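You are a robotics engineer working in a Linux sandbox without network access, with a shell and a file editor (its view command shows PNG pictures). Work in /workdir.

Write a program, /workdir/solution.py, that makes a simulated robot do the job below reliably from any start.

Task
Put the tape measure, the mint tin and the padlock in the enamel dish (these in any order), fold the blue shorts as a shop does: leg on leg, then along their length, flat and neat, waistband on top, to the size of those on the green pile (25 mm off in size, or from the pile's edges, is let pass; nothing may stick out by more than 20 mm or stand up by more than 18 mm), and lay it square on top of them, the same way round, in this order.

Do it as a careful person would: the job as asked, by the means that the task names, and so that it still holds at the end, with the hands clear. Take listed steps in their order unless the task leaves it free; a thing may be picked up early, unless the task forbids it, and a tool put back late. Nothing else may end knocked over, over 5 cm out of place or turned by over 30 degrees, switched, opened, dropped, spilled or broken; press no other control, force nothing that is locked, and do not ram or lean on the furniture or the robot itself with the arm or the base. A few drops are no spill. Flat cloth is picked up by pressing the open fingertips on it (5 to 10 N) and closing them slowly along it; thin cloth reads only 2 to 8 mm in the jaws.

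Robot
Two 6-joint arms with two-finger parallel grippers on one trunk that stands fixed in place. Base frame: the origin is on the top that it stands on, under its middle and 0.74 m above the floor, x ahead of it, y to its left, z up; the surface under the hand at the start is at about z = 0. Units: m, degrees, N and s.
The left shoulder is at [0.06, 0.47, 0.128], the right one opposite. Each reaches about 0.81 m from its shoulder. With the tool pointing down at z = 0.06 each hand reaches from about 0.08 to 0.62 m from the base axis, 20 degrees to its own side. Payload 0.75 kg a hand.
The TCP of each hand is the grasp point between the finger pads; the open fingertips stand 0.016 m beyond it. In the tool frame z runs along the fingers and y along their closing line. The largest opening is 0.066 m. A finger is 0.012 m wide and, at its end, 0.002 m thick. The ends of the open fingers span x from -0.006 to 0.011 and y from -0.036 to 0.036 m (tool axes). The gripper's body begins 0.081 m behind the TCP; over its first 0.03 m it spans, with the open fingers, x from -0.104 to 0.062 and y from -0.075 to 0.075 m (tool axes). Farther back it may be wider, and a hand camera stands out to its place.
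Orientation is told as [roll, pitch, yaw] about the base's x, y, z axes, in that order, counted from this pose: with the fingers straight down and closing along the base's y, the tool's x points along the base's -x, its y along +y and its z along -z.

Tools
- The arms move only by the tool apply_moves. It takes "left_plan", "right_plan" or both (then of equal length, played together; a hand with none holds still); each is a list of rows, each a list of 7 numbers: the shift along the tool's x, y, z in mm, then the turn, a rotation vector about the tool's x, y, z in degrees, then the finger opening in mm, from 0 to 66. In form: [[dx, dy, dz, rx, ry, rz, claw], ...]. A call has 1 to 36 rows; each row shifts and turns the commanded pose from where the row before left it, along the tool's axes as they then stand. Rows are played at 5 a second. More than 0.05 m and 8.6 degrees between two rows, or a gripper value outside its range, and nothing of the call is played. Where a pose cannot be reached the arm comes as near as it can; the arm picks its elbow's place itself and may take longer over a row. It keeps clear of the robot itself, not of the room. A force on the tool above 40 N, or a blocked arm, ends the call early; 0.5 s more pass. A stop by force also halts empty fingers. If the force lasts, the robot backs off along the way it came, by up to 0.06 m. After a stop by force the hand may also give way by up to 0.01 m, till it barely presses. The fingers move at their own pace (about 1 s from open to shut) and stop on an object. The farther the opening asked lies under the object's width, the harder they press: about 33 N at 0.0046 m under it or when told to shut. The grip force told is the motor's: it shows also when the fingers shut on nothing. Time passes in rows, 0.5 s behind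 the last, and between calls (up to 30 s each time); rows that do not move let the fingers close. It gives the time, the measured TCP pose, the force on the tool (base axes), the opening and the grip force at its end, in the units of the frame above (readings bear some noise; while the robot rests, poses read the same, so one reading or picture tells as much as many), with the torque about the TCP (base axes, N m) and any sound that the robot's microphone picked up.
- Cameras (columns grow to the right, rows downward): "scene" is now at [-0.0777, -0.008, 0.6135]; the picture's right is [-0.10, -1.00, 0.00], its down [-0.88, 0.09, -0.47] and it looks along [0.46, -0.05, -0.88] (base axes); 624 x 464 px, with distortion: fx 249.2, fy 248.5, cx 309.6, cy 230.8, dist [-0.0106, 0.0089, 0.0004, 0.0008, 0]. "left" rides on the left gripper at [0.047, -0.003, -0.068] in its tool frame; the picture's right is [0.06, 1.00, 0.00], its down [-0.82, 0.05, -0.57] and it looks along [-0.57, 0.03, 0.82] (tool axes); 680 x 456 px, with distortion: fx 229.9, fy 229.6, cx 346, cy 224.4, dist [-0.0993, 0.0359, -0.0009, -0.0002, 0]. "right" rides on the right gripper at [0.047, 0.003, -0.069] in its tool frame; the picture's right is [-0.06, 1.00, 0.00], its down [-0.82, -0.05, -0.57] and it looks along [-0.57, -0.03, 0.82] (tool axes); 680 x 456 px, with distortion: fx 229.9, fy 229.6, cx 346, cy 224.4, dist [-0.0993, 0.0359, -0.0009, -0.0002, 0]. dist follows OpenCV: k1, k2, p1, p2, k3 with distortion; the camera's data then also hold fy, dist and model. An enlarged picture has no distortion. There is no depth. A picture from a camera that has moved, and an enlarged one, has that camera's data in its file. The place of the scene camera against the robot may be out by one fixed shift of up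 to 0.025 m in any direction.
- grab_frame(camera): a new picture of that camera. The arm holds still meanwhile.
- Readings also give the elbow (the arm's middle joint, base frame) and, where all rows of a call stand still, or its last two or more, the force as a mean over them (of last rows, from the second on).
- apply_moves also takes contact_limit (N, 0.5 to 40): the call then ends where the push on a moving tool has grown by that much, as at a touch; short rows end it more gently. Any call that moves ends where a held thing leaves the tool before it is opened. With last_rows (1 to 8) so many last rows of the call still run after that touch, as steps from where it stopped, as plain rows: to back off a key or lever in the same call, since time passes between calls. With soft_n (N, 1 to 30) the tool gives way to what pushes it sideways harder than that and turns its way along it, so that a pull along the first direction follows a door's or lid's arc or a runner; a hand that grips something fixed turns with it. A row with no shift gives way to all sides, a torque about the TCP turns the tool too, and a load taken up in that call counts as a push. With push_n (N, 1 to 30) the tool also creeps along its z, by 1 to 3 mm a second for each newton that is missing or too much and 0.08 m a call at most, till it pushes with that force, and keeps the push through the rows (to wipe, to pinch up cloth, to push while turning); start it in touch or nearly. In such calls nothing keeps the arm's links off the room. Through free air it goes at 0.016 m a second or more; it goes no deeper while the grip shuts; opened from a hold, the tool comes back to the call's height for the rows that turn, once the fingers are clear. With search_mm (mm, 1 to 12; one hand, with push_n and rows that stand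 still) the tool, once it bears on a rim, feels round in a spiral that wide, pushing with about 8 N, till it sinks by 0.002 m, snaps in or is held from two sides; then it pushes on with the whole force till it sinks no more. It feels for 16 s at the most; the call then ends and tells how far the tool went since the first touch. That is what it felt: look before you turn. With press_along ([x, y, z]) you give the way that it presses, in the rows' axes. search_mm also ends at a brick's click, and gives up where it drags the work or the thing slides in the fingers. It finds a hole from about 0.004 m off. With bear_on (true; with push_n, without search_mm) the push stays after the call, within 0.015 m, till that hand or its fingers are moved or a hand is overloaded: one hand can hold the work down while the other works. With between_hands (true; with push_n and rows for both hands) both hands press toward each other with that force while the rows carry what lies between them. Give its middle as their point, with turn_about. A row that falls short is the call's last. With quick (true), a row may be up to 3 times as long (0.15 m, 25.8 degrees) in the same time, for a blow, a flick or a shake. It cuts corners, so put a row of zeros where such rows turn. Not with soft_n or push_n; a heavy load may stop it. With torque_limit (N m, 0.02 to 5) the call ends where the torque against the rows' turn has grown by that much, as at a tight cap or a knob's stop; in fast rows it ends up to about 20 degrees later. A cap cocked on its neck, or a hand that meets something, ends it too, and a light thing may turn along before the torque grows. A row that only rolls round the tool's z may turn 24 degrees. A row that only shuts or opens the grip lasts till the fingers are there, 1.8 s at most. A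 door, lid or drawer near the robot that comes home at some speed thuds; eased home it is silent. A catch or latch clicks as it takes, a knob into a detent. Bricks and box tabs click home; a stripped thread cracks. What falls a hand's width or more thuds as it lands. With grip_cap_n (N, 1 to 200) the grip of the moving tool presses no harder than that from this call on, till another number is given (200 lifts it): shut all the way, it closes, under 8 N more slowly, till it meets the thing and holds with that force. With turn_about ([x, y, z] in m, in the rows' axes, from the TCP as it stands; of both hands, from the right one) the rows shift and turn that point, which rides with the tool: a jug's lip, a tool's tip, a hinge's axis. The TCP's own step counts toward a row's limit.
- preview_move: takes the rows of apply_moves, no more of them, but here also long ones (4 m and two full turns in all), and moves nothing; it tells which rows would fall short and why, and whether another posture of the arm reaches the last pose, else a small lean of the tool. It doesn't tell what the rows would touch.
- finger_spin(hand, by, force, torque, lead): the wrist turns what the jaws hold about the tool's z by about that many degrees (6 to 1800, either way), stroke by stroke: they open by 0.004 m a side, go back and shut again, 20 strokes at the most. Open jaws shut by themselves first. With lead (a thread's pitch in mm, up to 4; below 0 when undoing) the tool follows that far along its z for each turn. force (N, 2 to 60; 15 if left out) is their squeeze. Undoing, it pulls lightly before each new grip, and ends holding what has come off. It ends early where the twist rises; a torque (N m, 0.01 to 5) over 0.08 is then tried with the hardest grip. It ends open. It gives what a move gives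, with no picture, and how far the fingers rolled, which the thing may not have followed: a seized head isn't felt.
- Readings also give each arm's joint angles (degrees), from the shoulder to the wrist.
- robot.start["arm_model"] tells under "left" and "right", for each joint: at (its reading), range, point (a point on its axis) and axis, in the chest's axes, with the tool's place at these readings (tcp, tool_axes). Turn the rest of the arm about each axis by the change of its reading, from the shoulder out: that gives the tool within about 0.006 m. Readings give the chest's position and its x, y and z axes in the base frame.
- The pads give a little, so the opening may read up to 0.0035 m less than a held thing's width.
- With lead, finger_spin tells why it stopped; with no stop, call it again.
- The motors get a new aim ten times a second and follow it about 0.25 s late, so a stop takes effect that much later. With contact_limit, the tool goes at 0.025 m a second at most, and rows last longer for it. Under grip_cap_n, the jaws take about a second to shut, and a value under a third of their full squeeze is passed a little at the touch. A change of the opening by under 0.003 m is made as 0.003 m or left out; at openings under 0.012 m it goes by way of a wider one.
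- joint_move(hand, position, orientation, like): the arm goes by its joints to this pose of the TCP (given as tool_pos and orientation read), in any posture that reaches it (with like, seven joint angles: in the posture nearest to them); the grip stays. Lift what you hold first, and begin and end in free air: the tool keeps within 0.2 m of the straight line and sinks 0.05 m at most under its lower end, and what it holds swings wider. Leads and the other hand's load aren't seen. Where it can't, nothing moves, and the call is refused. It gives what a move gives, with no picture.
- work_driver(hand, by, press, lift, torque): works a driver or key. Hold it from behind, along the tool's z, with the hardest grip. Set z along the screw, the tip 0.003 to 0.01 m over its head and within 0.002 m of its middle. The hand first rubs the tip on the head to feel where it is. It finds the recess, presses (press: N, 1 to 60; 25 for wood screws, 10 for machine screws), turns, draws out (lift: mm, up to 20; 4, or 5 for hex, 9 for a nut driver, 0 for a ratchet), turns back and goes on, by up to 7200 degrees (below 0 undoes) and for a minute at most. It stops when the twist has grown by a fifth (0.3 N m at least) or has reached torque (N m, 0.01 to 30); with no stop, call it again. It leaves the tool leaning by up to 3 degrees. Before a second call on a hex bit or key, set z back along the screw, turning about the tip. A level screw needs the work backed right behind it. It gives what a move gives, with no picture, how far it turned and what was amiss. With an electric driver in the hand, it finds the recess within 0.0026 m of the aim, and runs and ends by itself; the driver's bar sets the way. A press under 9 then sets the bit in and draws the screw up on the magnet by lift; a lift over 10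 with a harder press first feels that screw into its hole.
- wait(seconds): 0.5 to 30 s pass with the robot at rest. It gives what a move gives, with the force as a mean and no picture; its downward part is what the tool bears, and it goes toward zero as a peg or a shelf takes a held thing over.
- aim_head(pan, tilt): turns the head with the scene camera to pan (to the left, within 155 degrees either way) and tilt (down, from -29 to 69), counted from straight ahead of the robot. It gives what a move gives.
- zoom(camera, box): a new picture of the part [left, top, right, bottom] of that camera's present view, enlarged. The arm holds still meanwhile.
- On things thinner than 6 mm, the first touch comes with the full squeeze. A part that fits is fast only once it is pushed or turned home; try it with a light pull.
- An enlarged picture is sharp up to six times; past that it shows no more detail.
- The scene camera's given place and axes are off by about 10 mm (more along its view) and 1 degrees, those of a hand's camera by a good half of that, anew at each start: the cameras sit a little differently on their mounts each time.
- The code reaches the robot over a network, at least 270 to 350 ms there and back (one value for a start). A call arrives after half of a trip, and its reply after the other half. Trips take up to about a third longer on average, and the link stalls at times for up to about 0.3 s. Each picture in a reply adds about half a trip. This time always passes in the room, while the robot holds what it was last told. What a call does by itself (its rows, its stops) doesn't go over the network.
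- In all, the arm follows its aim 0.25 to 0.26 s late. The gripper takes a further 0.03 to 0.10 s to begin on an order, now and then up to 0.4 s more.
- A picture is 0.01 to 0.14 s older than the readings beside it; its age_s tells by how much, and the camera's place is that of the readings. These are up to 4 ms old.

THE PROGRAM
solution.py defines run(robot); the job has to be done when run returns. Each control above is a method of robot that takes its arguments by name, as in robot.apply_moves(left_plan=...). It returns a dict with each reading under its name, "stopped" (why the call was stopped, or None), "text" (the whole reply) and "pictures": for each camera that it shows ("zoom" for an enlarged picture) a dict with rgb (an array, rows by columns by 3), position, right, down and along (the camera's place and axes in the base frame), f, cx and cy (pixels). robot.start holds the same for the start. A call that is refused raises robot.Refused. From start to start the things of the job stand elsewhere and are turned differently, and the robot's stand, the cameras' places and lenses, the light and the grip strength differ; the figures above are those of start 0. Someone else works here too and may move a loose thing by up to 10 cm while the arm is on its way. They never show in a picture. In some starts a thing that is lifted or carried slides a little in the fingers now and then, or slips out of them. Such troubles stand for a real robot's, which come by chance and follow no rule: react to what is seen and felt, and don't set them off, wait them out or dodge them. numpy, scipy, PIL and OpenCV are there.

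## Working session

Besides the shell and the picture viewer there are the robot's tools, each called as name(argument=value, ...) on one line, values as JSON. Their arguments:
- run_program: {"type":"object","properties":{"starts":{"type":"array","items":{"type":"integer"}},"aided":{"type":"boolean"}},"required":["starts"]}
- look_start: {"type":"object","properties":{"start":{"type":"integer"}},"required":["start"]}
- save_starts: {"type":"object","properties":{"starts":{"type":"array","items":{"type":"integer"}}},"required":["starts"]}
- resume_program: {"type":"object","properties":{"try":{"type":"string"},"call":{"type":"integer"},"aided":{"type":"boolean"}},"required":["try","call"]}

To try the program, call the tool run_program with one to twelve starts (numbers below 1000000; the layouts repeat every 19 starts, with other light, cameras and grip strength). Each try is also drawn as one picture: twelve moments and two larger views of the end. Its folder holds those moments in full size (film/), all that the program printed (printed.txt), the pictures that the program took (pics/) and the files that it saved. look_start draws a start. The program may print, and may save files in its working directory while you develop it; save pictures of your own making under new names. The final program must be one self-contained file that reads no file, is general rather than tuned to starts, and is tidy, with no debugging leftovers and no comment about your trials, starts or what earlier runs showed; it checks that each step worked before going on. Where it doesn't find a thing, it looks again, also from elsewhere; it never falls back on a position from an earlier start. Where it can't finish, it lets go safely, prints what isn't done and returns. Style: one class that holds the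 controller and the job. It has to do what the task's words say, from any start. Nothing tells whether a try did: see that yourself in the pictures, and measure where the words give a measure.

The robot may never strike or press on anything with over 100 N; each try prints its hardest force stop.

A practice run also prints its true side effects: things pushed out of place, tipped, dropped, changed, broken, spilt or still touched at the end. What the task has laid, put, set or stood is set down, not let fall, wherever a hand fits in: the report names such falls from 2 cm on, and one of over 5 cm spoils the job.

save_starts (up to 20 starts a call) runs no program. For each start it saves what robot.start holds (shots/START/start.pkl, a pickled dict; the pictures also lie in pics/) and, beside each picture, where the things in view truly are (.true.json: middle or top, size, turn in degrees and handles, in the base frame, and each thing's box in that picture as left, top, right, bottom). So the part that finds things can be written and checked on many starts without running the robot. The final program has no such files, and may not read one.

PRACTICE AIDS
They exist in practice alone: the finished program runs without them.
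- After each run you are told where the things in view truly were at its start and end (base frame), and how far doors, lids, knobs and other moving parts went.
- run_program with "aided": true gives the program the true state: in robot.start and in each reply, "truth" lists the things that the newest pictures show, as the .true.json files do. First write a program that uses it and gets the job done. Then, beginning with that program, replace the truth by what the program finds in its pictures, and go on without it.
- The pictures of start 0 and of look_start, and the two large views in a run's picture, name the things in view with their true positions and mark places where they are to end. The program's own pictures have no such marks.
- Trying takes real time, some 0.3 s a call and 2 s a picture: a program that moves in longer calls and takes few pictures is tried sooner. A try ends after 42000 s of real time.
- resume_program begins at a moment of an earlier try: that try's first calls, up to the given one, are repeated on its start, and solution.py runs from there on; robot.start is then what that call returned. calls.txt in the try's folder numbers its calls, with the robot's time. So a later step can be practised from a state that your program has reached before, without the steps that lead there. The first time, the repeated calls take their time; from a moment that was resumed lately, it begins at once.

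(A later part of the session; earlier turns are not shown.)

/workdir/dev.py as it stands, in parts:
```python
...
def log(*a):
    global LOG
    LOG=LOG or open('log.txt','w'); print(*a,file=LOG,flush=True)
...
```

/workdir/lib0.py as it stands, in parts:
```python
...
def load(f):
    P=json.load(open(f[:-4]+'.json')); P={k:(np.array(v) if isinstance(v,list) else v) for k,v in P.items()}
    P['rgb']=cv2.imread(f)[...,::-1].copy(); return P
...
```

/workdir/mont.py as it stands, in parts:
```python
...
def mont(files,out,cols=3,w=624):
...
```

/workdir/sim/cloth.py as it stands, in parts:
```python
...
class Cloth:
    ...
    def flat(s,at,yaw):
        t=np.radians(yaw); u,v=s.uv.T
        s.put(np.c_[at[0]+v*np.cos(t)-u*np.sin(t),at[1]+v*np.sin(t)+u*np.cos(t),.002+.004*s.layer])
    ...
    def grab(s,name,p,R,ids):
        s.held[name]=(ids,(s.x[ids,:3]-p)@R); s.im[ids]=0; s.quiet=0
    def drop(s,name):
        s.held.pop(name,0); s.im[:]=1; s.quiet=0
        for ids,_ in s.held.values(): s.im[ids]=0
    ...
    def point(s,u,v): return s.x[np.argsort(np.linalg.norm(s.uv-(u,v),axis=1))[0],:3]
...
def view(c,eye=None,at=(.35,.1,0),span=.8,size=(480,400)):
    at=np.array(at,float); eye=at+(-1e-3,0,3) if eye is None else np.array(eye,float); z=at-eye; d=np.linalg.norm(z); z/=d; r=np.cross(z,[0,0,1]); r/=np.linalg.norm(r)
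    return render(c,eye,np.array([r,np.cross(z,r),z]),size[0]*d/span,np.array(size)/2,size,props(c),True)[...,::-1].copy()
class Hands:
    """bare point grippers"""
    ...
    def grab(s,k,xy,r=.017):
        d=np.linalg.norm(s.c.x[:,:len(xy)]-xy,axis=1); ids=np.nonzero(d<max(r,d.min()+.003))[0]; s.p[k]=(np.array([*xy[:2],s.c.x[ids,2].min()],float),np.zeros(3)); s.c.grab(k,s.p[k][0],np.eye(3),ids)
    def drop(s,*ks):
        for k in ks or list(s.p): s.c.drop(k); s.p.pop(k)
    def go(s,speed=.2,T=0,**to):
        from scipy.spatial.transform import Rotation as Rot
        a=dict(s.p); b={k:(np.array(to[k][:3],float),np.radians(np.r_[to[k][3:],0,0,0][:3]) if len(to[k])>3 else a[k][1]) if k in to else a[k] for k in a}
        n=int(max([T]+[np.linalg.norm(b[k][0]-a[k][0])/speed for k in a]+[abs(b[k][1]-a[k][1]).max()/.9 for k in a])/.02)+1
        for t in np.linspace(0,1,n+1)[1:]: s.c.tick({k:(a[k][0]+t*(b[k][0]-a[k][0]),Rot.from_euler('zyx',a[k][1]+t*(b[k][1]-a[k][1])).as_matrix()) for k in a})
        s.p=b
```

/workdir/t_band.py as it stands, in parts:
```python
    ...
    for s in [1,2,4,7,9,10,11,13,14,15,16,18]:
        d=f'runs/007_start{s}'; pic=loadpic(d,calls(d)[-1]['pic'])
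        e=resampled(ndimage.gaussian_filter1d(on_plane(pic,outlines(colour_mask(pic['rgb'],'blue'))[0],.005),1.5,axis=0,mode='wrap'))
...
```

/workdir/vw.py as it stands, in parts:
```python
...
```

View /workdir/v/a.png

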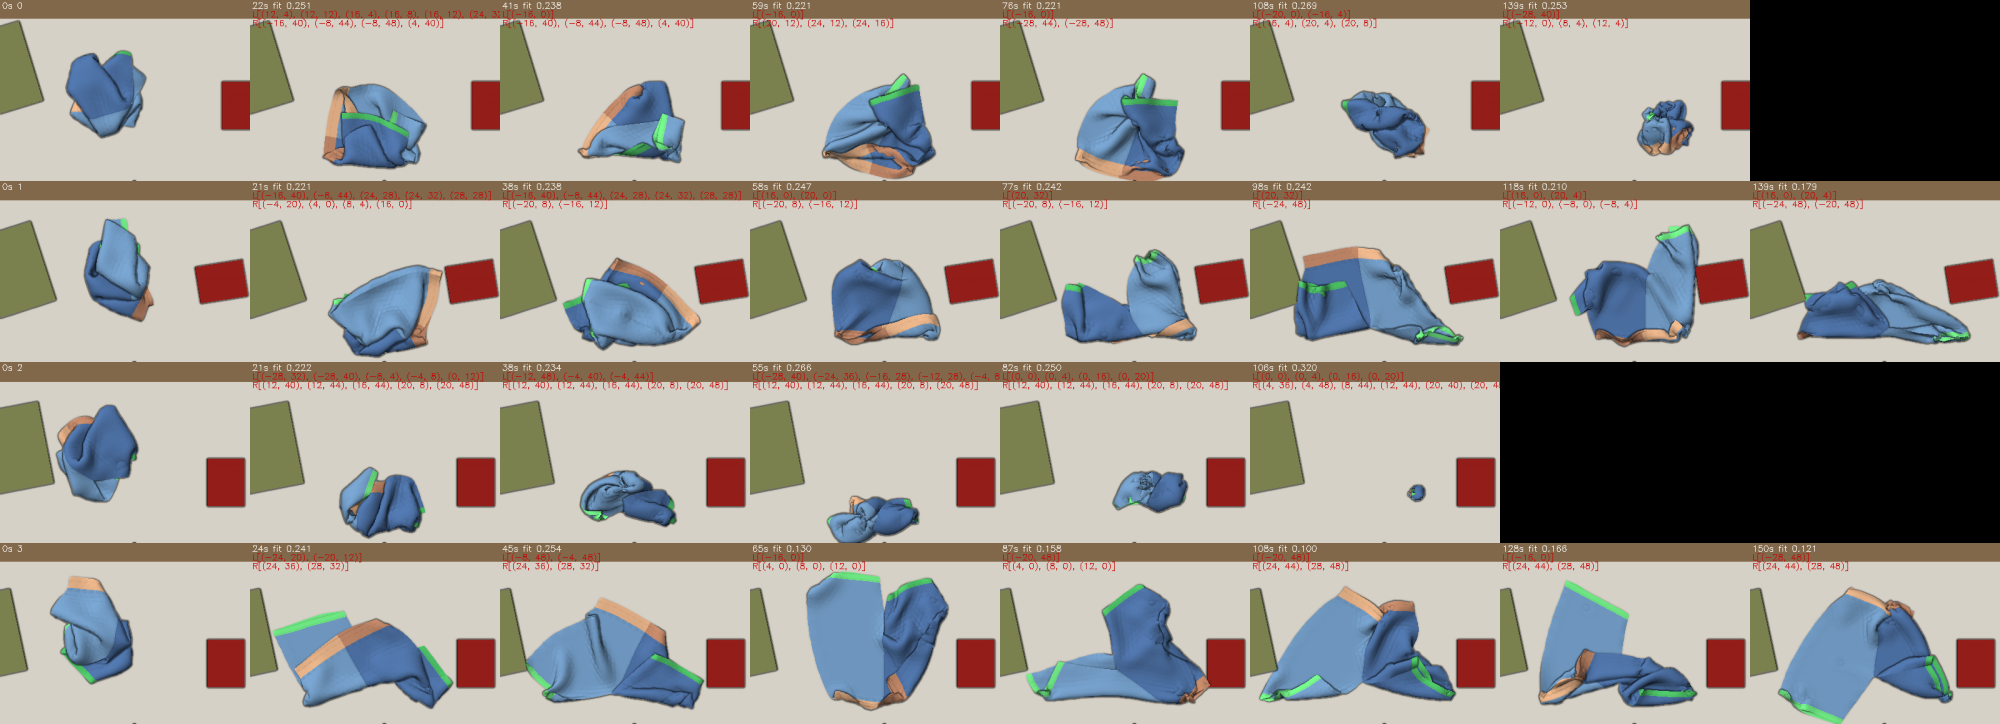

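```bash
cd /workdir; cat vw.py mont.py; python3 - <<'E'
import json,glob
t=json.load(open(sorted(glob.glob('shots/0/pics/*scene*.true.json'))[0]))
for x in t:
    if 'shorts' in x['name']: print(x)
print(open('layouts.json').read())
E
ls runs/007_start9 runs/007_start9/pics runs/007_start9/film | head -120 | tr '\n' ' '
```

```text
"""dev: load a run's picture with its calibration, top views"""
import json,cv2,numpy as np,glob
from dev import *
class J0(Job):
    def __init__(s,err): s.camera_error=err
def loadpic(d,name,err=None):
    if err is None: err=calls(d)[-1]['cam']
    f=f'{d}/pics/{name}'
    raw={k:(np.array(v) if isinstance(v,list) else v) for k,v in json.load(open(f[:-4]+'.json')).items()}
    raw['rgb']=cv2.imread(f)[...,::-1].copy(); j=J0(err)
    return j.balanced(j.picture(raw,'left' not in name and 'right' not in name))
def top(pic,x0,x1,y0,y1,res=.001,z=0,grid=.1,gain=1):
    xs=np.arange(x1,x0,-res); ys=np.arange(y1,y0,-res); X,Y=np.meshgrid(xs,ys,indexing='ij')
    u=project(pic,np.c_[X.ravel(),Y.ravel(),np.full(X.size,z)]).reshape(*X.shape,2).astype(np.float32)
    im=cv2.remap(pic['raw']['rgb'][...,::-1].copy(),u[...,0],u[...,1],cv2.INTER_CUBIC)
    im=np.clip(im*float(gain),0,255).astype(np.uint8)
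    if grid:
        for x in np.arange(np.ceil(x0/grid)*grid,x1,grid):
            r=int(round((x1-x)/res)); cv2.putText(im,f'{x:.2f}',(0,r),0,.4,(0,0,255))
            for y in np.arange(np.ceil(y0/grid)*grid,y1,grid):
                c=int(round((y1-y)/res)); cv2.drawMarker(im,(c,r),(0,0,255),0,7)
        for y in np.arange(np.ceil(y0/grid)*grid,y1,grid): cv2.putText(im,f'{y:.2f}',(int((y1-y)/res),len(xs)-4),0,.4,(0,0,255))
    return im
import sys,cv2,numpy as np
def mont(files,out,cols=3,w=624):
    ims=[]
    for f in files:
        im=cv2.imread(f) if isinstance(f,str) else f
        s=w/im.shape[1]
        im=cv2.resize(im,(w,int(im.shape[0]*s)),interpolation=cv2.INTER_AREA if s<1 else cv2.INTER_CUBIC)
        if isinstance(f,str): cv2.putText(im,'/'.join(f.replace('/pics','').split('/')[-2:])[:-4],(4,14),0,0.45,(0,0,255),1)
        ims.append(im)
    h=max(i.shape[0] for i in ims)
    ims=[cv2.copyMakeBorder(i,0,h-i.shape[0],0,0,0) for i in ims]
    while len(ims)%cols: ims.append(ims[0]*0)
    cv2.imwrite(out,np.vstack([np.hstack(ims[i:i+cols]) for i in range(0,len(ims),cols)]))
if __name__=='__main__':
    mont(sys.argv[4:],sys.argv[1],int(sys.argv[2]),int(sys.argv[3]))
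runs/007_start9: calls.pkl calls.txt film film.png log.txt pics printed.txt solution.py  runs/007_start9/film: 00_0s.png 01_15s.png 02_21s.png 03_41s.png 04_60s.png 05_72s.png 06_88s.png 07_100s.png 08_121s.png 09_135s.png 10_150s.png 11_164s.png  runs/007_start9/pics: 000_left.json 000_left.png 000_right.json 000_right.png 000_scene.json 000_scene.png 002_scene.json 002_scene.png 004_zoom.json 004_zoom.png 005_zoom.json 005_zoom.png 008_zoom.json 008_zoom.png 009_zoom.json 009_zoom.png 011_zoom.json 011_zoom.png 012_zoom.json 012_zoom.png 015_zoom.json 015_zoom.png 016_zoom.json 016_zoom.png 019_scene.json 019_scene.png 020_zoom.json 020_zoom.png 021_zoom.json 021_zoom.png 022_zoom.json 022_zoom.png 023_zoom.json 023_zoom.png 024_zoom.json 024_zoom.png 028_right.json 028_right.png 039_zoom.json 039_zoom.png 040_zoom.json 040_zoom.png 041_zoom.json 041_zoom.png 042_zoom.json 042_zoom.png 043_zoom.json 043_zoom.png 047_right.json 047_right.png 057_zoom.json 057_zoom.png 058_zoom.json 058_zoom.png 059_zoom.json 059_zoom.png 061_zoom.json 061_zoom.png 062_zoom.json 062_zoom.png 066_right.json 066_right.png 077_zoom.json 077_zoom.png 078_zoom.json 078_zoom.png 079_zoom.json 079_zoom.png 080_zoom.json 080_zoom.png 086_scene.json 086_scene.png 087_right.json 087_right.png 089_zoom.json 089_zoom.png 090_zoom.json 090_zoom.png 095_right.json 095_right.png 099_scene.json 099_scene.png 100_left.json 100_left.png 102_zoom.json 102_zoom.png 103_zoom.json 103_zoom.png 107_left.json 107_left.png 110_scene.json 110_scene.png 115_zoom.json 115_zoom.png Traceback (most recent call last):
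  File "<stdin>", line 4, in <module>
TypeError: string indices must be integers, not 'str'
```

```bash
cd /workdir; tail -45 runs/007_start9/log.txt | cut -c1-200
```

```text
#62 locate 077_zoom.png 
#63 locate 078_zoom.png 
  > locate ['dish'] (array([ 0.3642, -0.381 ]), 100)
#64 inspect_dish 079_zoom.png 
#65 cloth_view 080_zoom.png 
#66 99.5|256 pinch l p=[0.3   0.154 0.046] e=[ 3. -3.  6.] F=[0.4, -1.1, 4.1] w=49.6 
#67 106.1|515 pinch l p=[0.3   0.154 0.04 ] e=[ 4. -3. -0.] F=[0.3, 0.6, 5.6] w=6.3 
  > pinch [] True
#68 111.1|658 sweep l p=[0.198 0.113 0.723] e=[-2.  3. -7.] F=[-1.5, 3.2, -6.5] w=4.1 
#68 111.1|658 sweep r p=[ 0.203 -0.299  0.162] e=[3. 1. 3.] F=[0.4, -0.3, 1.4] w=53.3 
#69 run 086_scene.png ([[0.151, 0.041, 0.329], [0.311, 0.041, 0.51], [0.242, 0.155, 0.545], [0.216, 0.086, 0.412]], [0.169, 0.134, 0.524], 0.13, 0.748)
#70 run 087_right.png ([[0.139, 0.032, 0.332], [0.308, 0.055, 0.506], [0.233, 0.161, 0.546], [0.205, 0.091, 0.412]], [0.157, 0.13, 0.526], 0.13, 0.748)
hang 0.4932641067174055
#71 116.4|786 sweep l p=[0.449 0.121 0.268] e=[-1.  1. -6.] F=[-3.7, 4.7, -5.8] w=4.1 
#72 cloth_view 089_zoom.png ([[0.333, -0.015, 0.001], [0.507, 0.154, 0.003], [0.406, 0.212, 0.091], [0.332, 0.091, 0.001]], [0.342, 0.114, 0.075], 0.18, 0.261)
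tip [0.2531 0.0162] 6.925050862089723
#73 run 090_zoom.png ([[0.333, -0.015, 0.001], [0.507, 0.152, 0.003], [0.409, 0.211, 0.09], [0.332, 0.091, 0.001]], [0.342, 0.115, 0.075], 0.18, 0.261)
#74 120.6|868 pinch r p=[0.278 0.022 0.026] e=[3. 3. 4.] F=[0.2, 0.8, 2.1] w=30.3 
#75 127.0|1042 pinch r p=[0.277 0.023 0.019] e=[ 2.  4. -3.] F=[-0.3, -0.3, 6.8] w=2.6 
  > pinch [] True
#76 run 095_right.png ([[0.332, -0.016, 0.001], [0.507, 0.152, 0.003], [0.411, 0.211, 0.091], [0.332, 0.091, 0.002]], [0.341, 0.116, 0.076], 0.18, 0.262)
#77 129.2|1105 run l p=[0.449 0.121 0.27 ] e=[-1.  1. -3.] F=[-4.4, 4.2, -3.2] w=50.3 
#78 134.7|1219 sweep l p=[0.203 0.3   0.159] e=[ 3. -0. -1.] F=[1.7, -2.1, 0.4] w=50.3 
#78 134.7|1219 sweep r p=[ 0.197 -0.106  0.723] e=[-3.  4. -7.] F=[-0.7, -3.4, -9.3] w=2.2 
#79 run 099_scene.png ([[0.155, -0.105, 0.624], [0.214, -0.035, 0.136], [0.209, -0.195, 0.215], [0.333, -0.044, 0.454]], [0.246, -0.075, 0.324], 0.13, 0.751)
#80 run 100_left.png ([[0.158, -0.099, 0.622], [0.284, -0.066, 0.14], [0.178, -0.169, 0.209], [0.351, -0.083, 0.456]], [0.273, -0.103, 0.325], 0.13, 0.752)
hang 0.73
#81 138.5|1294 sweep r p=[ 0.447 -0.116  0.504] e=[-3.  4. -6.] F=[-4.5, -3.2, -9.1] w=2.2 
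#82 cloth_view 102_zoom.png ([[0.395, -0.126, 0.4], [0.398, -0.065, 0.001], [0.457, -0.179, 0.002], [0.562, -0.118, 0.207]], [0.504, -0.075, 0.086], 0.15, 0.515)
tip [ 0.2701 -0.0413] -8.170289037516142
#83 run 103_zoom.png ([[0.393, -0.12, 0.399], [0.398, -0.065, 0.001], [0.457, -0.179, 0.002], [0.573, -0.07, 0.212]], [0.499, -0.076, 0.086], 0.15, 0.515)
#84 142.7|1368 pinch l p=[ 0.295 -0.048  0.028] e=[ 3. -3.  6.] F=[0.4, -1.4, 3.0] w=29.6 
#85 145.2|1428 pinch l p=[ 0.295 -0.048  0.022] e=[ 3. -4. -0.] F=[0.7, -1.4, 7.0] w=2.6 
  > pinch [] True
#86 run 107_left.png ([[0.39, -0.127, 0.402], [0.398, -0.065, 0.001], [0.457, -0.179, 0.002], [0.545, -0.108, 0.201]], [0.487, -0.07, 0.083], 0.14, 0.515)
#87 150.5|1534 sweep l p=[0.373 0.281 0.567] e=[ -7.  -9. -13.] F=[-3.1, -7.3, -8.0] w=3.0 
#87 150.5|1534 sweep r p=[ 0.371 -0.275  0.576] e=[-9. 15. -4.] F=[-3.3, 7.3, -7.2] w=2.6 
#88 run 110_scene.png ([[0.337, -0.297, 0.462], [0.364, 0.275, 0.404], [0.343, 0.19, 0.305], [0.365, -0.16, 0.275]], [0.386, 0.028, 0.269], 0.15, 0.586)
#89 156.5|1667 sweep l p=[0.231 0.265 0.058] e=[ 1. -5. -2.] F=[0.8, -1.2, 1.4] w=2.2 
#89 156.5|1667 sweep r p=[ 0.232 -0.267  0.064] e=[3. 3. 4.] F=[0.9, 0.5, 1.6] w=2.2 
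#90 159.0|1728 run l p=[0.231 0.265 0.056] e=[ 1. -5. -4.] F=[0.4, -0.3, 1.4] w=40.3 
#90 159.0|1728 run r p=[ 0.232 -0.267  0.063] e=[2. 3. 3.] F=[-0.5, -1.1, 0.9] w=40.3 
#91 163.3|1760 park l p=[0.218 0.656 0.221] e=[ -2.  -4. -19.] F=[-0.9, -2.2, -3.1] w=40.3 
#91 163.3|1760 park r p=[ 0.296 -0.518  0.297] e=[-4.  3. -3.] F=[-2.1, 0.1, -2.7] w=40.3 
#92 cloth_view 115_zoom.png ([[0.242, -0.303, 0.002], [0.354, 0.288, 0.001], [0.442, 0.168, 0.002], [0.505, -0.15, 0.01]], [0.499, 0.04, 0.002], 0.58, 0.065)
```

```bash
cd /workdir; python3 - <<'E'
import json,glob
t=json.load(open(sorted(glob.glob('shots/0/pics/*scene*.true.json'))[0]))
print(t.keys())
for k,v in t.items():
    if isinstance(v,list):
        for x in v:
            if 'shorts' in x.get('name',''): print(x)
    else: print(k,v)
for k,v in json.load(open('layouts.json')).items(): print(k,v)
E
```

```text
dict_keys(['time_s', 'things'])
time_s 0.0
{'name': 'blue shorts', 'centre': [0.348, 0.095, 0.029], 'corners': [[0.424, -0.017, 0.001], [0.463, 0.175, 0.001], [0.296, 0.211, 0.012], [0.236, -0.01, 0.01]], 'top_z': 0.089, 'own_corners': [[0.425, 0.04, 0.008], [0.425, 0.157, 0.001], [0.272, 0.11, 0.002], [0.384, 0.003, 0.005]], 'lies_open': 0.2, 'neck': [0.278, 0.004, 0.002], 'box': [206, 163, 299, 237]}
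{'name': 'folded green shorts', 'centre': [0.416, 0.495, 0.024], 'size': [0.317, 0.278, 0.016], 'yaw': 107.0, 'tilt': 0, 'foot_top_z': [0.016, 0.032], 'box': [53, 142, 177, 228]}
{'name': 'folded green shorts', 'centre': [0.422, 0.498, 0.008], 'size': [0.317, 0.278, 0.016], 'yaw': 105.0, 'tilt': 0, 'foot_top_z': [-0.003, 0.018], 'box': [56, 148, 176, 234]}
0 {'pile': [0.416, 0.495, 17.0], 'dish': [0.31, -0.36, 90.0], 'heap': [0.348, 0.095], 'far': None}
1 {'pile': [0.35, 0.453, 18.0], 'dish': [0.327, -0.295, -171.0], 'heap': [0.358, 0.049], 'far': 0.604}
2 {'pile': [0.366, 0.449, 11.0], 'dish': [0.26, -0.31, 90.0], 'heap': [0.354, 0.136], 'far': 0.602}
3 {'pile': [0.343, 0.541, 12.0], 'dish': [0.26, -0.31, 90.0], 'heap': [0.367, 0.13], 'far': None}
4 {'pile': [0.396, 0.553, -13.0], 'dish': [0.31, -0.31, 90.0], 'heap': [0.412, 0.06], 'far': 0.652}
5 {'pile': [0.335, 0.604, 8.0], 'dish': [0.26, -0.31, 90.0], 'heap': [0.337, 0.089], 'far': None}
6 {'pile': [0.372, 0.485, 7.0], 'dish': [0.31, -0.36, 90.0], 'heap': [0.378, 0.015], 'far': None}
7 {'pile': [0.347, 0.385, 7.0], 'dish': [0.38, -0.334, -29.0], 'heap': [0.337, 0.067], 'far': 0.654}
8 {'pile': None, 'dish': [0.26, -0.31, 90.0], 'heap': [0.299, 0.111], 'far': None}
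9 {'pile': [0.361, 0.594, -2.0], 'dish': [0.361, -0.381, 11.0], 'heap': [0.312, 0.116], 'far': 0.608}
10 {'pile': [0.362, 0.445, -20.0], 'dish': [0.392, -0.389, 81.0], 'heap': [0.404, 0.053], 'far': 0.656}
11 {'pile': [0.355, 0.506, 3.0], 'dish': [0.31, -0.36, 90.0], 'heap': [0.385, 0.028], 'far': 0.658}
12 {'pile': [0.34, 0.474, 20.0], 'dish': [0.334, -0.347, -180.0], 'heap': [0.279, 0.11], 'far': None}
13 {'pile': [0.335, 0.487, 18.0], 'dish': [0.26, -0.36, 90.0], 'heap': [0.337, 0.065], 'far': 0.6}
14 {'pile': [0.36, 0.544, 2.0], 'dish': [0.26, -0.31, 90.0], 'heap': [0.225, 0.079], 'far': 0.606}
15 {'pile': [0.334, 0.439, 12.0], 'dish': [0.31, -0.31, 90.0], 'heap': [0.324, 0.136], 'far': 0.652}
16 {'pile': [0.344, 0.532, -3.0], 'dish': [0.26, -0.31, 90.0], 'heap': [0.282, 0.111], 'far': 0.602}
17 {'pile': [0.331, 0.466, 11.0], 'dish': [0.31, -0.36, 90.0], 'heap': [0.386, 0.064], 'far': None}
18 {'pile': [0.328, 0.453, 13.0], 'dish': [0.31, -0.36, 90.0], 'heap': [0.289, 0.009], 'far': 0.656}
```

```bash
cd /workdir; export OMP_NUM_THREADS=1; python3 - <<'E'
from vw import *
from mont import mont
ims=[]
for s in [1,2,4,7,9,10,11,13,14,15,16,18]:
    d=f'runs/007_start{s}'; L=[l.split()[2] for l in open(d+'/log.txt') if ' cloth_view ' in l]
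    im=top(loadpic(d,L[-1]),.12,.66,-.36,.36,.0015,0.003,0); cv2.putText(im,str(s),(4,16),0,.6,(0,0,255)); ims.append(im)
mont(ims,'v/a.png',4,480)
ims=[]
for s in [1,4,9,11,14,16]:
    d=f'runs/007_start{s}'; L=[l.split()[2] for l in open(d+'/log.txt') if ' cloth_view ' in l]
    im=top(loadpic(d,L[0]),.12,.58,-.15,.35,.001,0.02,.1); cv2.putText(im,str(s),(4,16),0,.6,(0,0,255)); ims.append(im)
mont(ims,'v/b.png',3,500)
E
```

```text
(no output)
```

View /workdir/v/a.png

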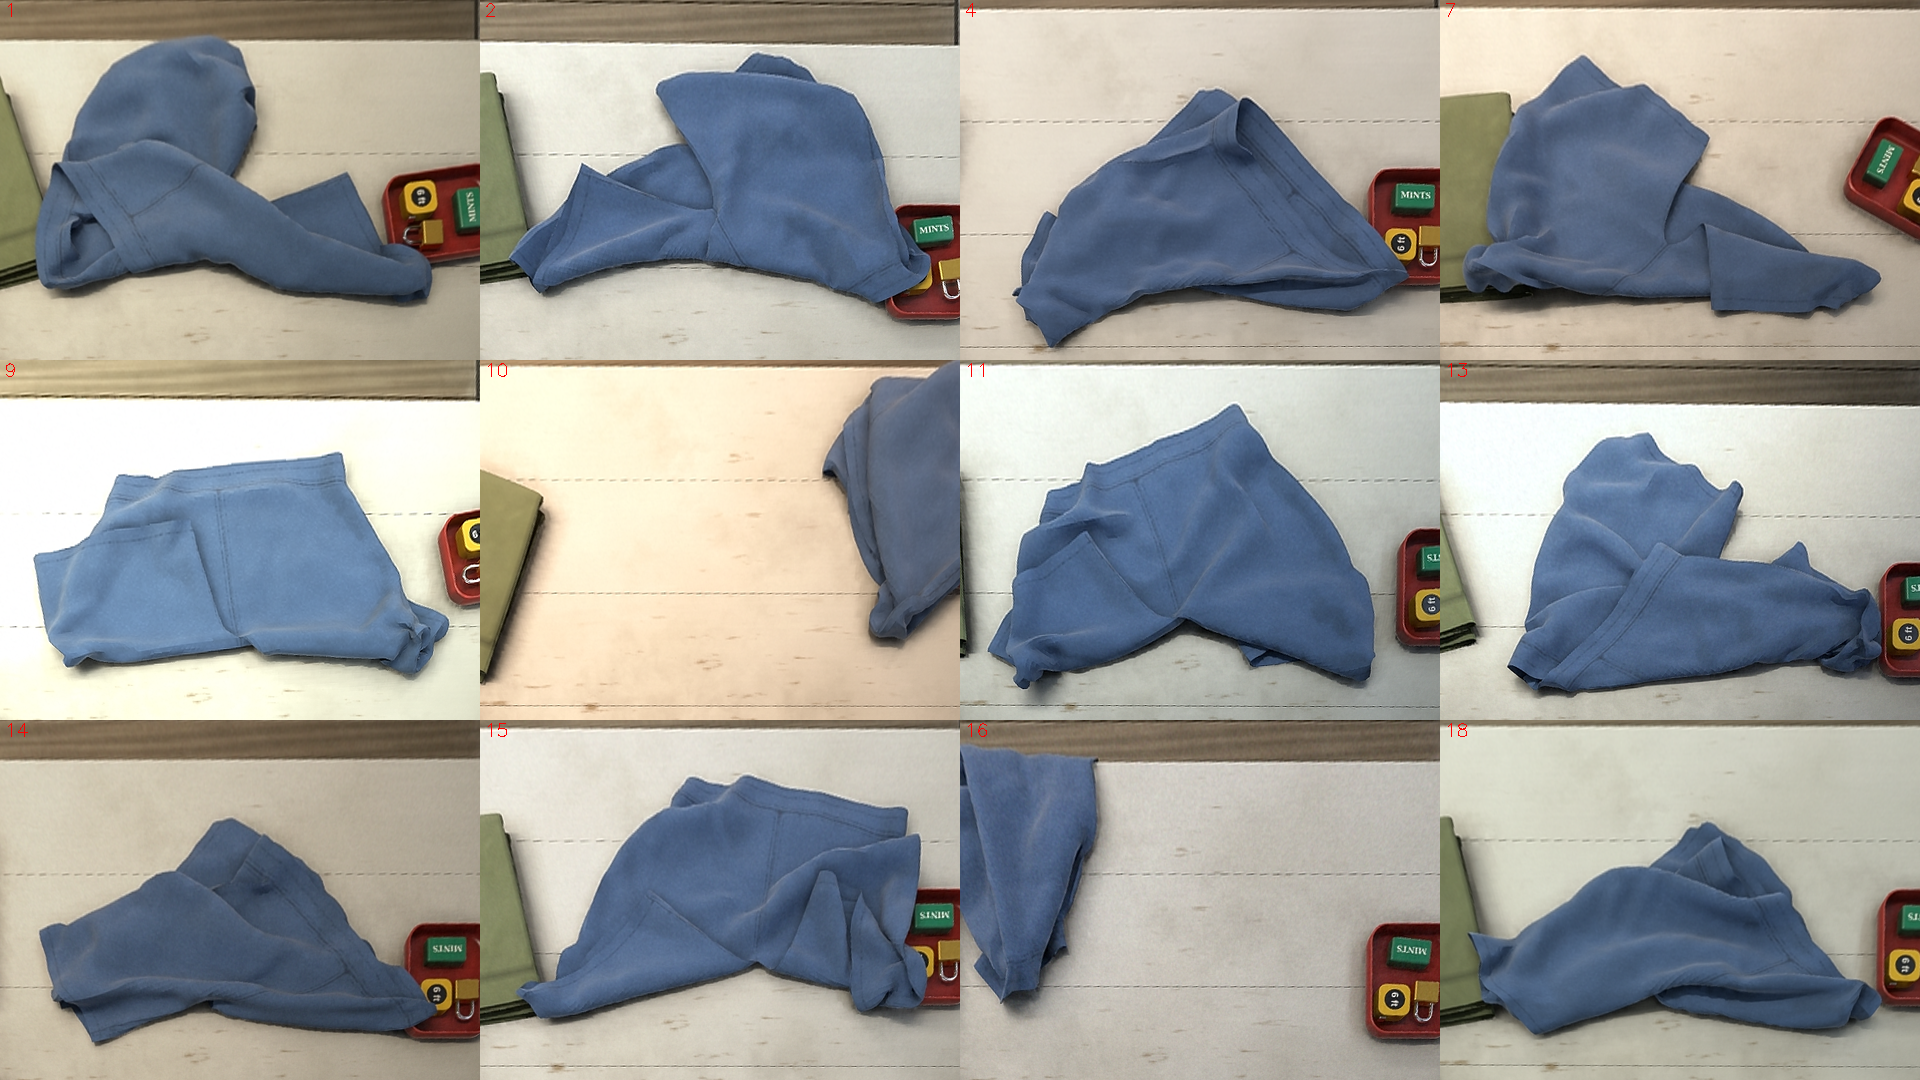

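View /workdir/v/b.png

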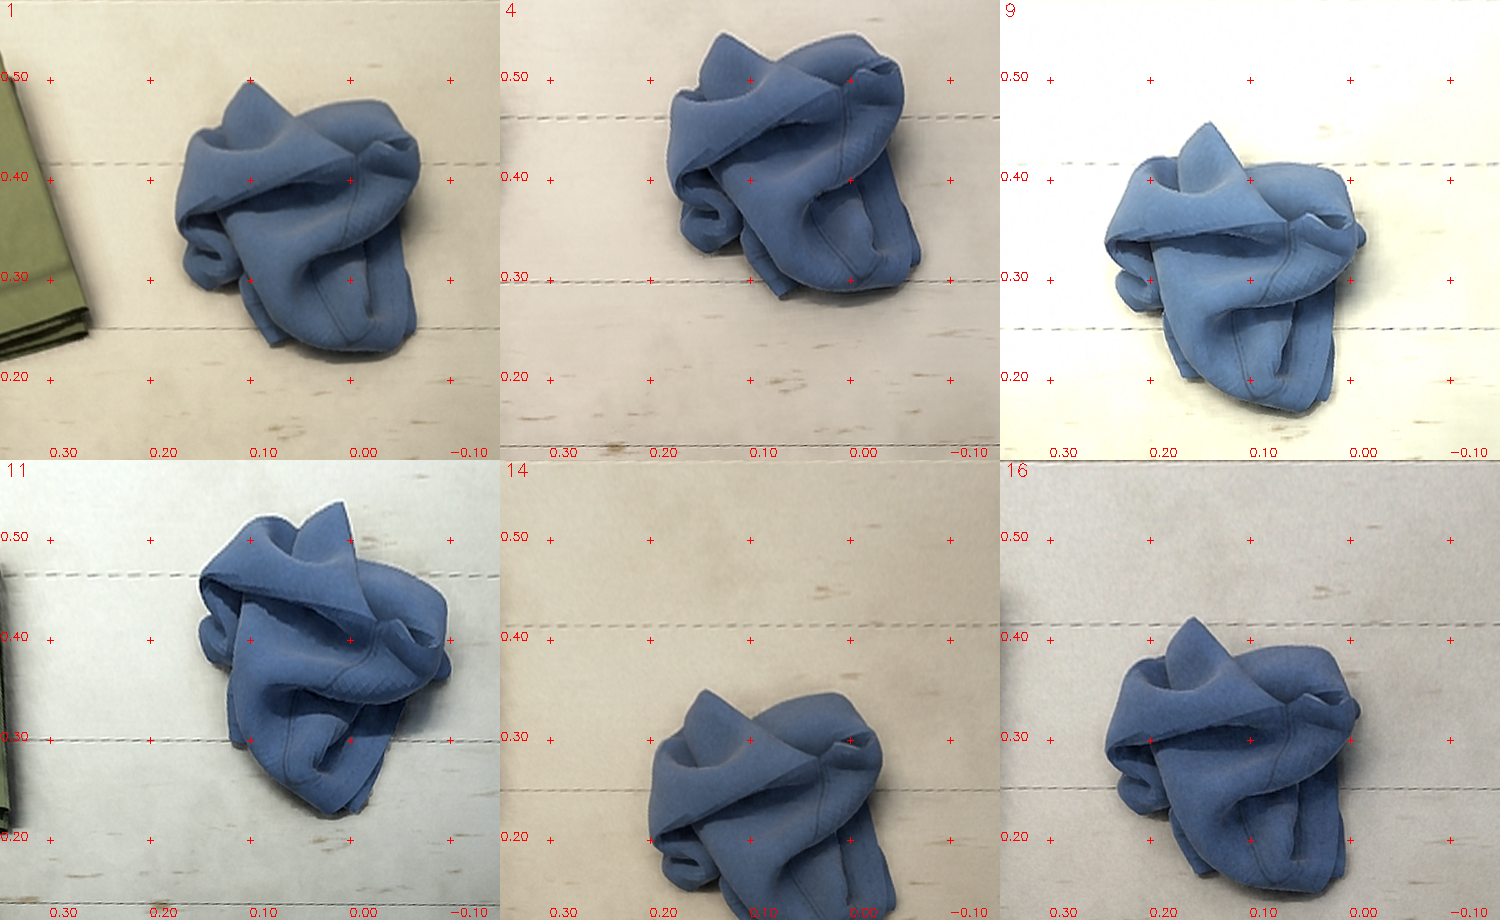

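```bash
cd /workdir; export OMP_NUM_THREADS=1; python3 - <<'E'
from vw import *
from mont import mont
ims=[];b=[]
for s in [9,11,15]:
    d=f'runs/007_start{s}'; L=[l for l in open(d+'/log.txt') if ' cloth_view ' in l]; print(L[-1])
    im=top(loadpic(d,L[-1].split()[2]),.38,.62,-.08,.28,.0006,0.003,.05); ims.append(im)
    L=[l.split()[2] for l in open(d+'/log.txt') if '_scene' in l]
    b.append(cv2.imread(d+'/pics/'+L[-1]))
mont(ims+b,'v/a.png',3,620)
E
```

```text
#92 cloth_view 115_zoom.png ([[0.242, -0.303, 0.002], [0.354, 0.288, 0.001], [0.442, 0.168, 0.002], [0.505, -0.15, 0.01]], [0.499, 0.04, 0.002], 0.58, 0.065)

#95 cloth_view 117_zoom.png ([[0.22, -0.239, 0.008], [0.237, 0.301, 0.002], [0.416, 0.203, 0.002], [0.567, -0.062, 0.009]], [0.513, 0.111, 0.003], 0.62, 0.063)

#92 cloth_view 114_zoom.png ([[0.234, -0.218, 0.002], [0.241, 0.282, 0.035], [0.53, 0.035, 0.002], [0.509, -0.278, 0.01]], [0.559, -0.096, 0.002], 0.57, 0.068)
```

View /workdir/v/a.png

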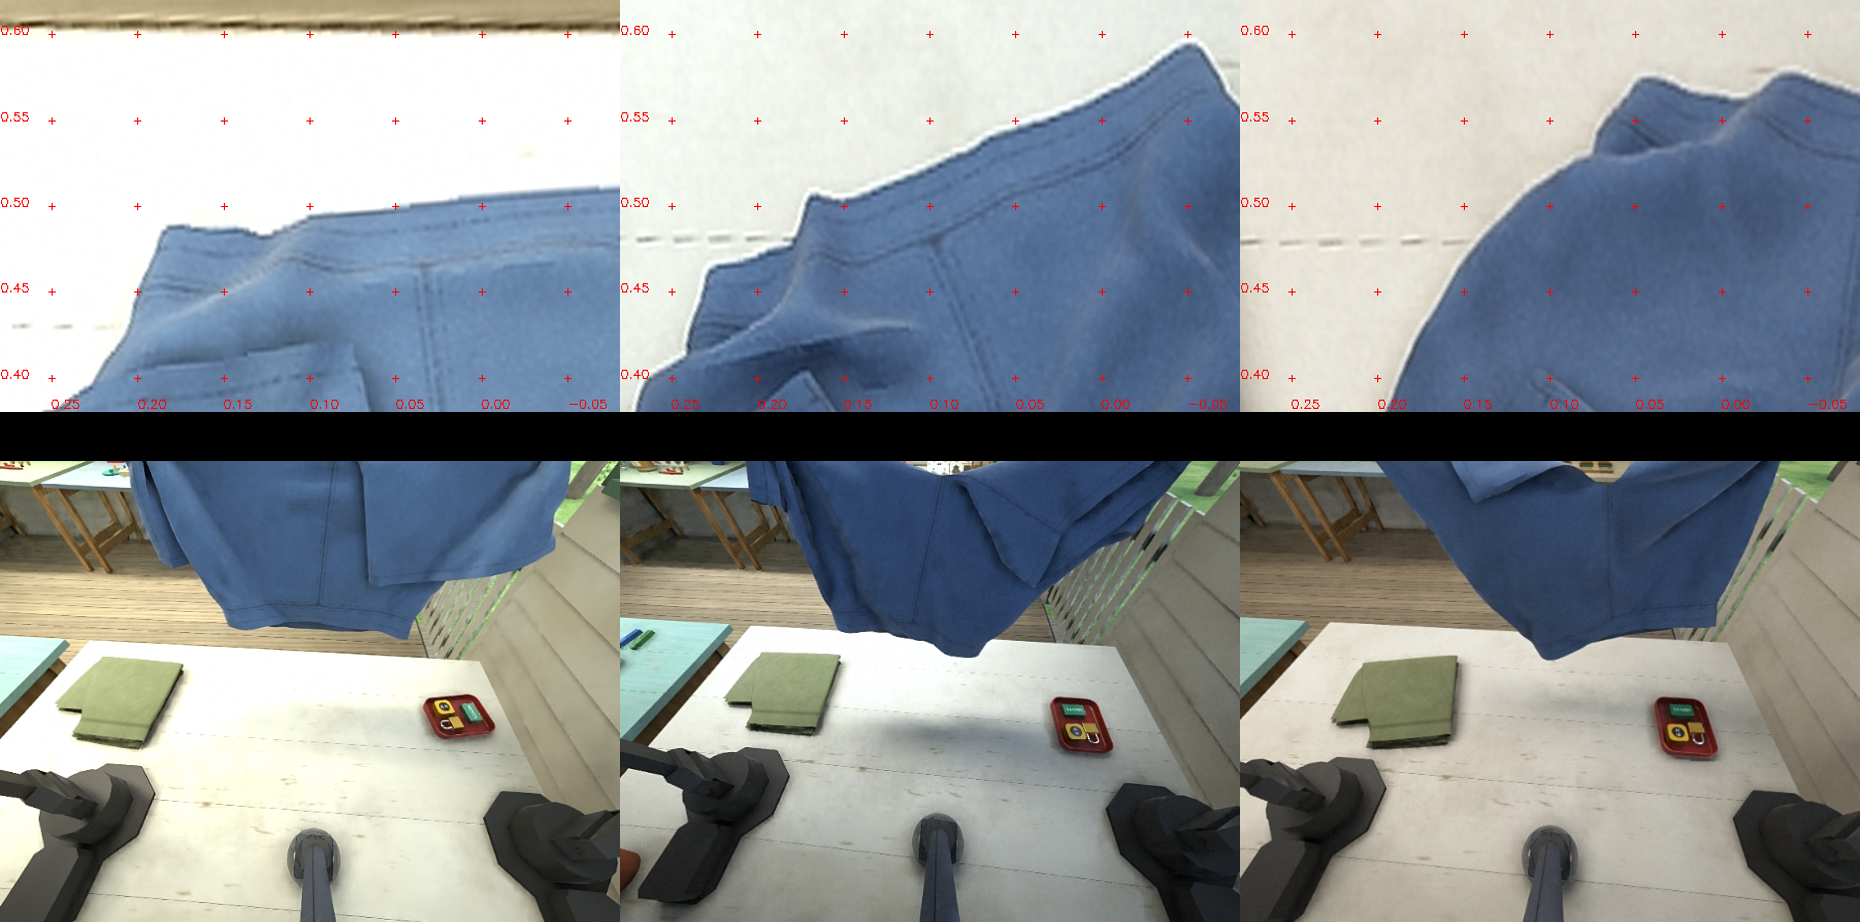

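```bash
cd /workdir
cat sim/t3.py sim/t4.py sim/t5.py
```

```text
import sys,time; sys.path.insert(0,'/workdir')
from cloth import *; from mont import mont
from multiprocessing import Pool
def run(k):
    c=Cloth(); H=Hands(c); ims=[]; c.flat((.12,.04),0); H.go(T=.5); S=lambda:(ims.append(view(c,at=(.36,.05,0),span=.72)),cv2.putText(ims[-1],'%.3f'%c.x[:,2].max(),(5,20),0,.6,(0,0,255)))
    y=.04; arc=lambda x,r,t,f=.85:(x,y-r*np.cos(t),.01+f*r*np.sin(t))
    if k<2:
        f=(.9,.4)[k]
        H.grab('b',(.135,y-.178)); H.grab('a',(.59,y-.288))
        for i in range(1,13):
            t=i*np.pi/12; H.go(b=arc(.135,.175,t,f),a=arc(.59,.285,t,f))
            if i in(6,8,10): S()
    else:
        H.grab('b',(.135,y-.178))
        for i in range(1,7): H.go(b=arc(.135,.175,i*np.pi/6))
        S(); p=c.point(-.29,.47)[:2]; print(p); H.grab('a',p)
        if k==2: H.go(a=(.48,y-.05,.26)); H.go(a=arc(.58,.285,2.)); S(); H.go(a=arc(.59,.285,2.6)); S()
        else: H.go(a=(.36,y-.05,.2)); H.go(a=(.4,y+.2,.12)); S(); H.go(a=(.5,y+.28,.07)); S()
        H.go(a=arc(.59,.285,np.pi))
    H.drop(); H.go(T=1); S(); np.save(f's3_{k}.npy',c.x)
    return ims
mont(sum(Pool(2).map(run,range(4)),[]),'/workdir/v/a.png',4,360)
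import sys,time; sys.path.insert(0,'/workdir')
from cloth import *; from mont import mont
from multiprocessing import Pool
def run(k):
    c=Cloth(); H=Hands(c); ims=[]; c.scene(pile=(.36,.55,0)); c.put(np.load('s3_1.npy')); H.go(T=.5)
    S=lambda y=.17:(ims.append(view(c,at=(.34,y,0),span=.55)),cv2.putText(ims[-1],'%.3f'%c.x[:,2].max(),(5,20),0,.6,(0,0,255)))
    F=lambda y:ims.append(view(c,(-.1,y-.4,.5),(.28,y,.17),.55))
    def ends(x): m=abs(c.x[:,0]-x)<.012; return c.x[m,1].max()-.012,c.x[m,1].min()+.012
    if k<2:
        a,b=ends(.4); H.grab('a',(.4,a)); H.grab('b',(.4,b))
        for x,z in[(.36,.14),(.26,.24),(.14,.275),(.2,.26),(.3,.17),(.39,.015)]: H.go(a=(x,a,z),b=(x,b,z))
    else:
        a,b=ends(.585); H.grab('a',(.585,a)); H.grab('b',(.585,b))
        for x,z in[(.54,.07),(.4,.11),(.28,.07),(.23,.015)]: H.go(a=(x,a,z),b=(x,b,z))
    H.drop(); H.go(T=1); S(); np.save(f's4_{k}.npy',c.x); xf=c.x[:,0].max()-.015; a,b=ends(xf)
    if k%2==0:
        y=b+.12; H.grab('a',(xf,y)); H.go(a=(.33,y,.17)); H.go(a=(.23,y,.34)); yy=.55-.02; H.go(a=(.22,yy,.33,180*(k>1))); H.go(T=1); F(yy)
        H.go(a=(.25,yy,.295)); H.go(a=(.36,yy,.2)); F(yy); H.go(a=(.485,yy,.04))
    else:
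        H.grab('a',(xf,b)); H.go(a=(.33,b+.05,.2)); H.go(a=(.23,b+.15,.43)); sg=1 if k<2 else -1; H.go(a=(.22,.55+.1*sg,.42,180*(k>1))); H.go(T=1); F(.55)
        H.go(a=(.35,.55-.01*sg,.24)); F(.55); H.go(a=(.485,.55-.14*sg,.04))
    H.drop(); H.go(T=1); S(.55)
    return ims
mont(sum(Pool(2).map(run,range(4)),[]),'/workdir/v/a.png',4,360)
import sys,time; sys.path.insert(0,'/workdir')
from cloth import *; from mont import mont
from multiprocessing import Pool
def run(k):
    c=Cloth(); H=Hands(c); ims=[]; c.scene(pile=(.36,.6,0))
    S=lambda y=.5:(ims.append(view(c,at=(.32,y,0),span=.65)),cv2.putText(ims[-1],'%.3f'%c.x[:,2].max(),(5,20),0,.6,(0,0,255)))
    def ends(x): m=abs(c.x[:,0]-x)<.012; return c.x[m,1].max()-.012,c.x[m,1].min()+.012
    if k==0:
        c.put(np.load('s4_0.npy')-(.09,-.03,0,0)); xf=c.x[:,0].max()-.025; a,b=ends(xf); H.grab('a',(xf,a)); H.go(a=(.3,.4,.09)); S(); H.go(a=(.36,.55,.1)); S(); H.go(a=(.43,.645,.08)); S(); H.go(a=(.485,.712,.04))
    else:
        c.put(np.load('s3_1.npy')); a,b=ends(.4); H.grab('a',(.4,a)); H.grab('b',(.4,b)); w=a-b
        for x,z in[(.36,.14),(.26,.26)]: H.go(a=(x,a,z),b=(x,b,z))
        for x,y,z in[(.17,.3,.33),(.21,.29,.295),(.33,.26,.19),(.45,.21,.04)]: H.go(a=(x+w*.2,y+w*.98,z),b=(x,y,z))
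        H.drop('b'); H.go(T=.5); S()
        if k==1:
            H.go(.1,a=(.47,.6,.05)); S(); H.go(.1,a=(.47,.68,.05)); S(); H.go(.1,a=(.485,.712,.04))
        else:
            H.drop(); H.go(T=.5); p=c.point(-.23,.165)[:2] if k==2 else c.point(.28,.4)[:2]; H.grab('a',p); q=(.385,.68) if k==2 else (.385,.725)
            H.go(.1,a=(*(p+q)/2,.045)); S(); H.go(.1,a=(*q,.045,12)); S()
    H.drop(); H.go(T=1); S()
    return ims
mont(sum(Pool(2).map(run,range(4)),[]),'/workdir/v/a.png',4,360)
```

```bash
cd /workdir/sim; export OMP_NUM_THREADS=1 OPENBLAS_NUM_THREADS=1; cat > t6.py <<'E'
import sys,time; sys.path.insert(0,'/workdir')
from cloth import *; from mont import mont
from multiprocessing import Pool
def run(k):
    c=Cloth(c=(.022,.017)[k%2],seam=0); H=Hands(c); ims=[]; c.flat((.125,.04),0); H.go(T=.5); S=lambda:(ims.append(view(c,at=(.36,.05,0),span=.72)),cv2.putText(ims[-1],'%.3f'%c.x[:,2].max(),(5,20),0,.6,(0,0,255)))
    y=.04; arc=lambda x,r,t,f=.85:(x,y-r*np.cos(t),.01+f*r*np.sin(t))
    H.grab('b',(.14,y-.178))
    for i in range(1,7): H.go(b=arc(.14,.175,i*np.pi/6))
    H.drop(); H.go(T=1); S()
    if k<2:
        m=abs(c.x[:,0]-.145)<.012; a,b=c.x[m,1].max()-.015,c.x[m,1].min()+.015
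        H.grab('a',(.145,a)); H.grab('b',(.145,b)); G=lambda x,z:H.go(.22,a=(x,a,z),b=(x,b,z))
        G(.2,.16); G(.4,.52); H.go(T=1); ims.append(view(c,(-.3,-.2,.5),(.4,.13,.27),.7))
        for x,z in[(.66,.48),(.61,.44),(.53,.415),(.235,.1),(.145,.015)]: G(x,z)
    else:
        p=c.point(-.29,.47)[:2]; H.grab('a',p)
        H.go(a=(.36,y-.05,.2)); H.go(a=(.4,y+.2,.12)); S(); H.go(a=(.5,y+.27,.07)); H.go(a=(.595,y+.285,.015))
    H.drop(); H.go(T=1); S(); np.save(f's6_{k}.npy',c.x)
    return ims
mont(sum(Pool(2).map(run,range(4)),[]),'/workdir/v/a.png',6,320)
E
time python3 t6.py
```

```text
real	0m24.135s
user	0m46.182s
sys	0m0.326s
```

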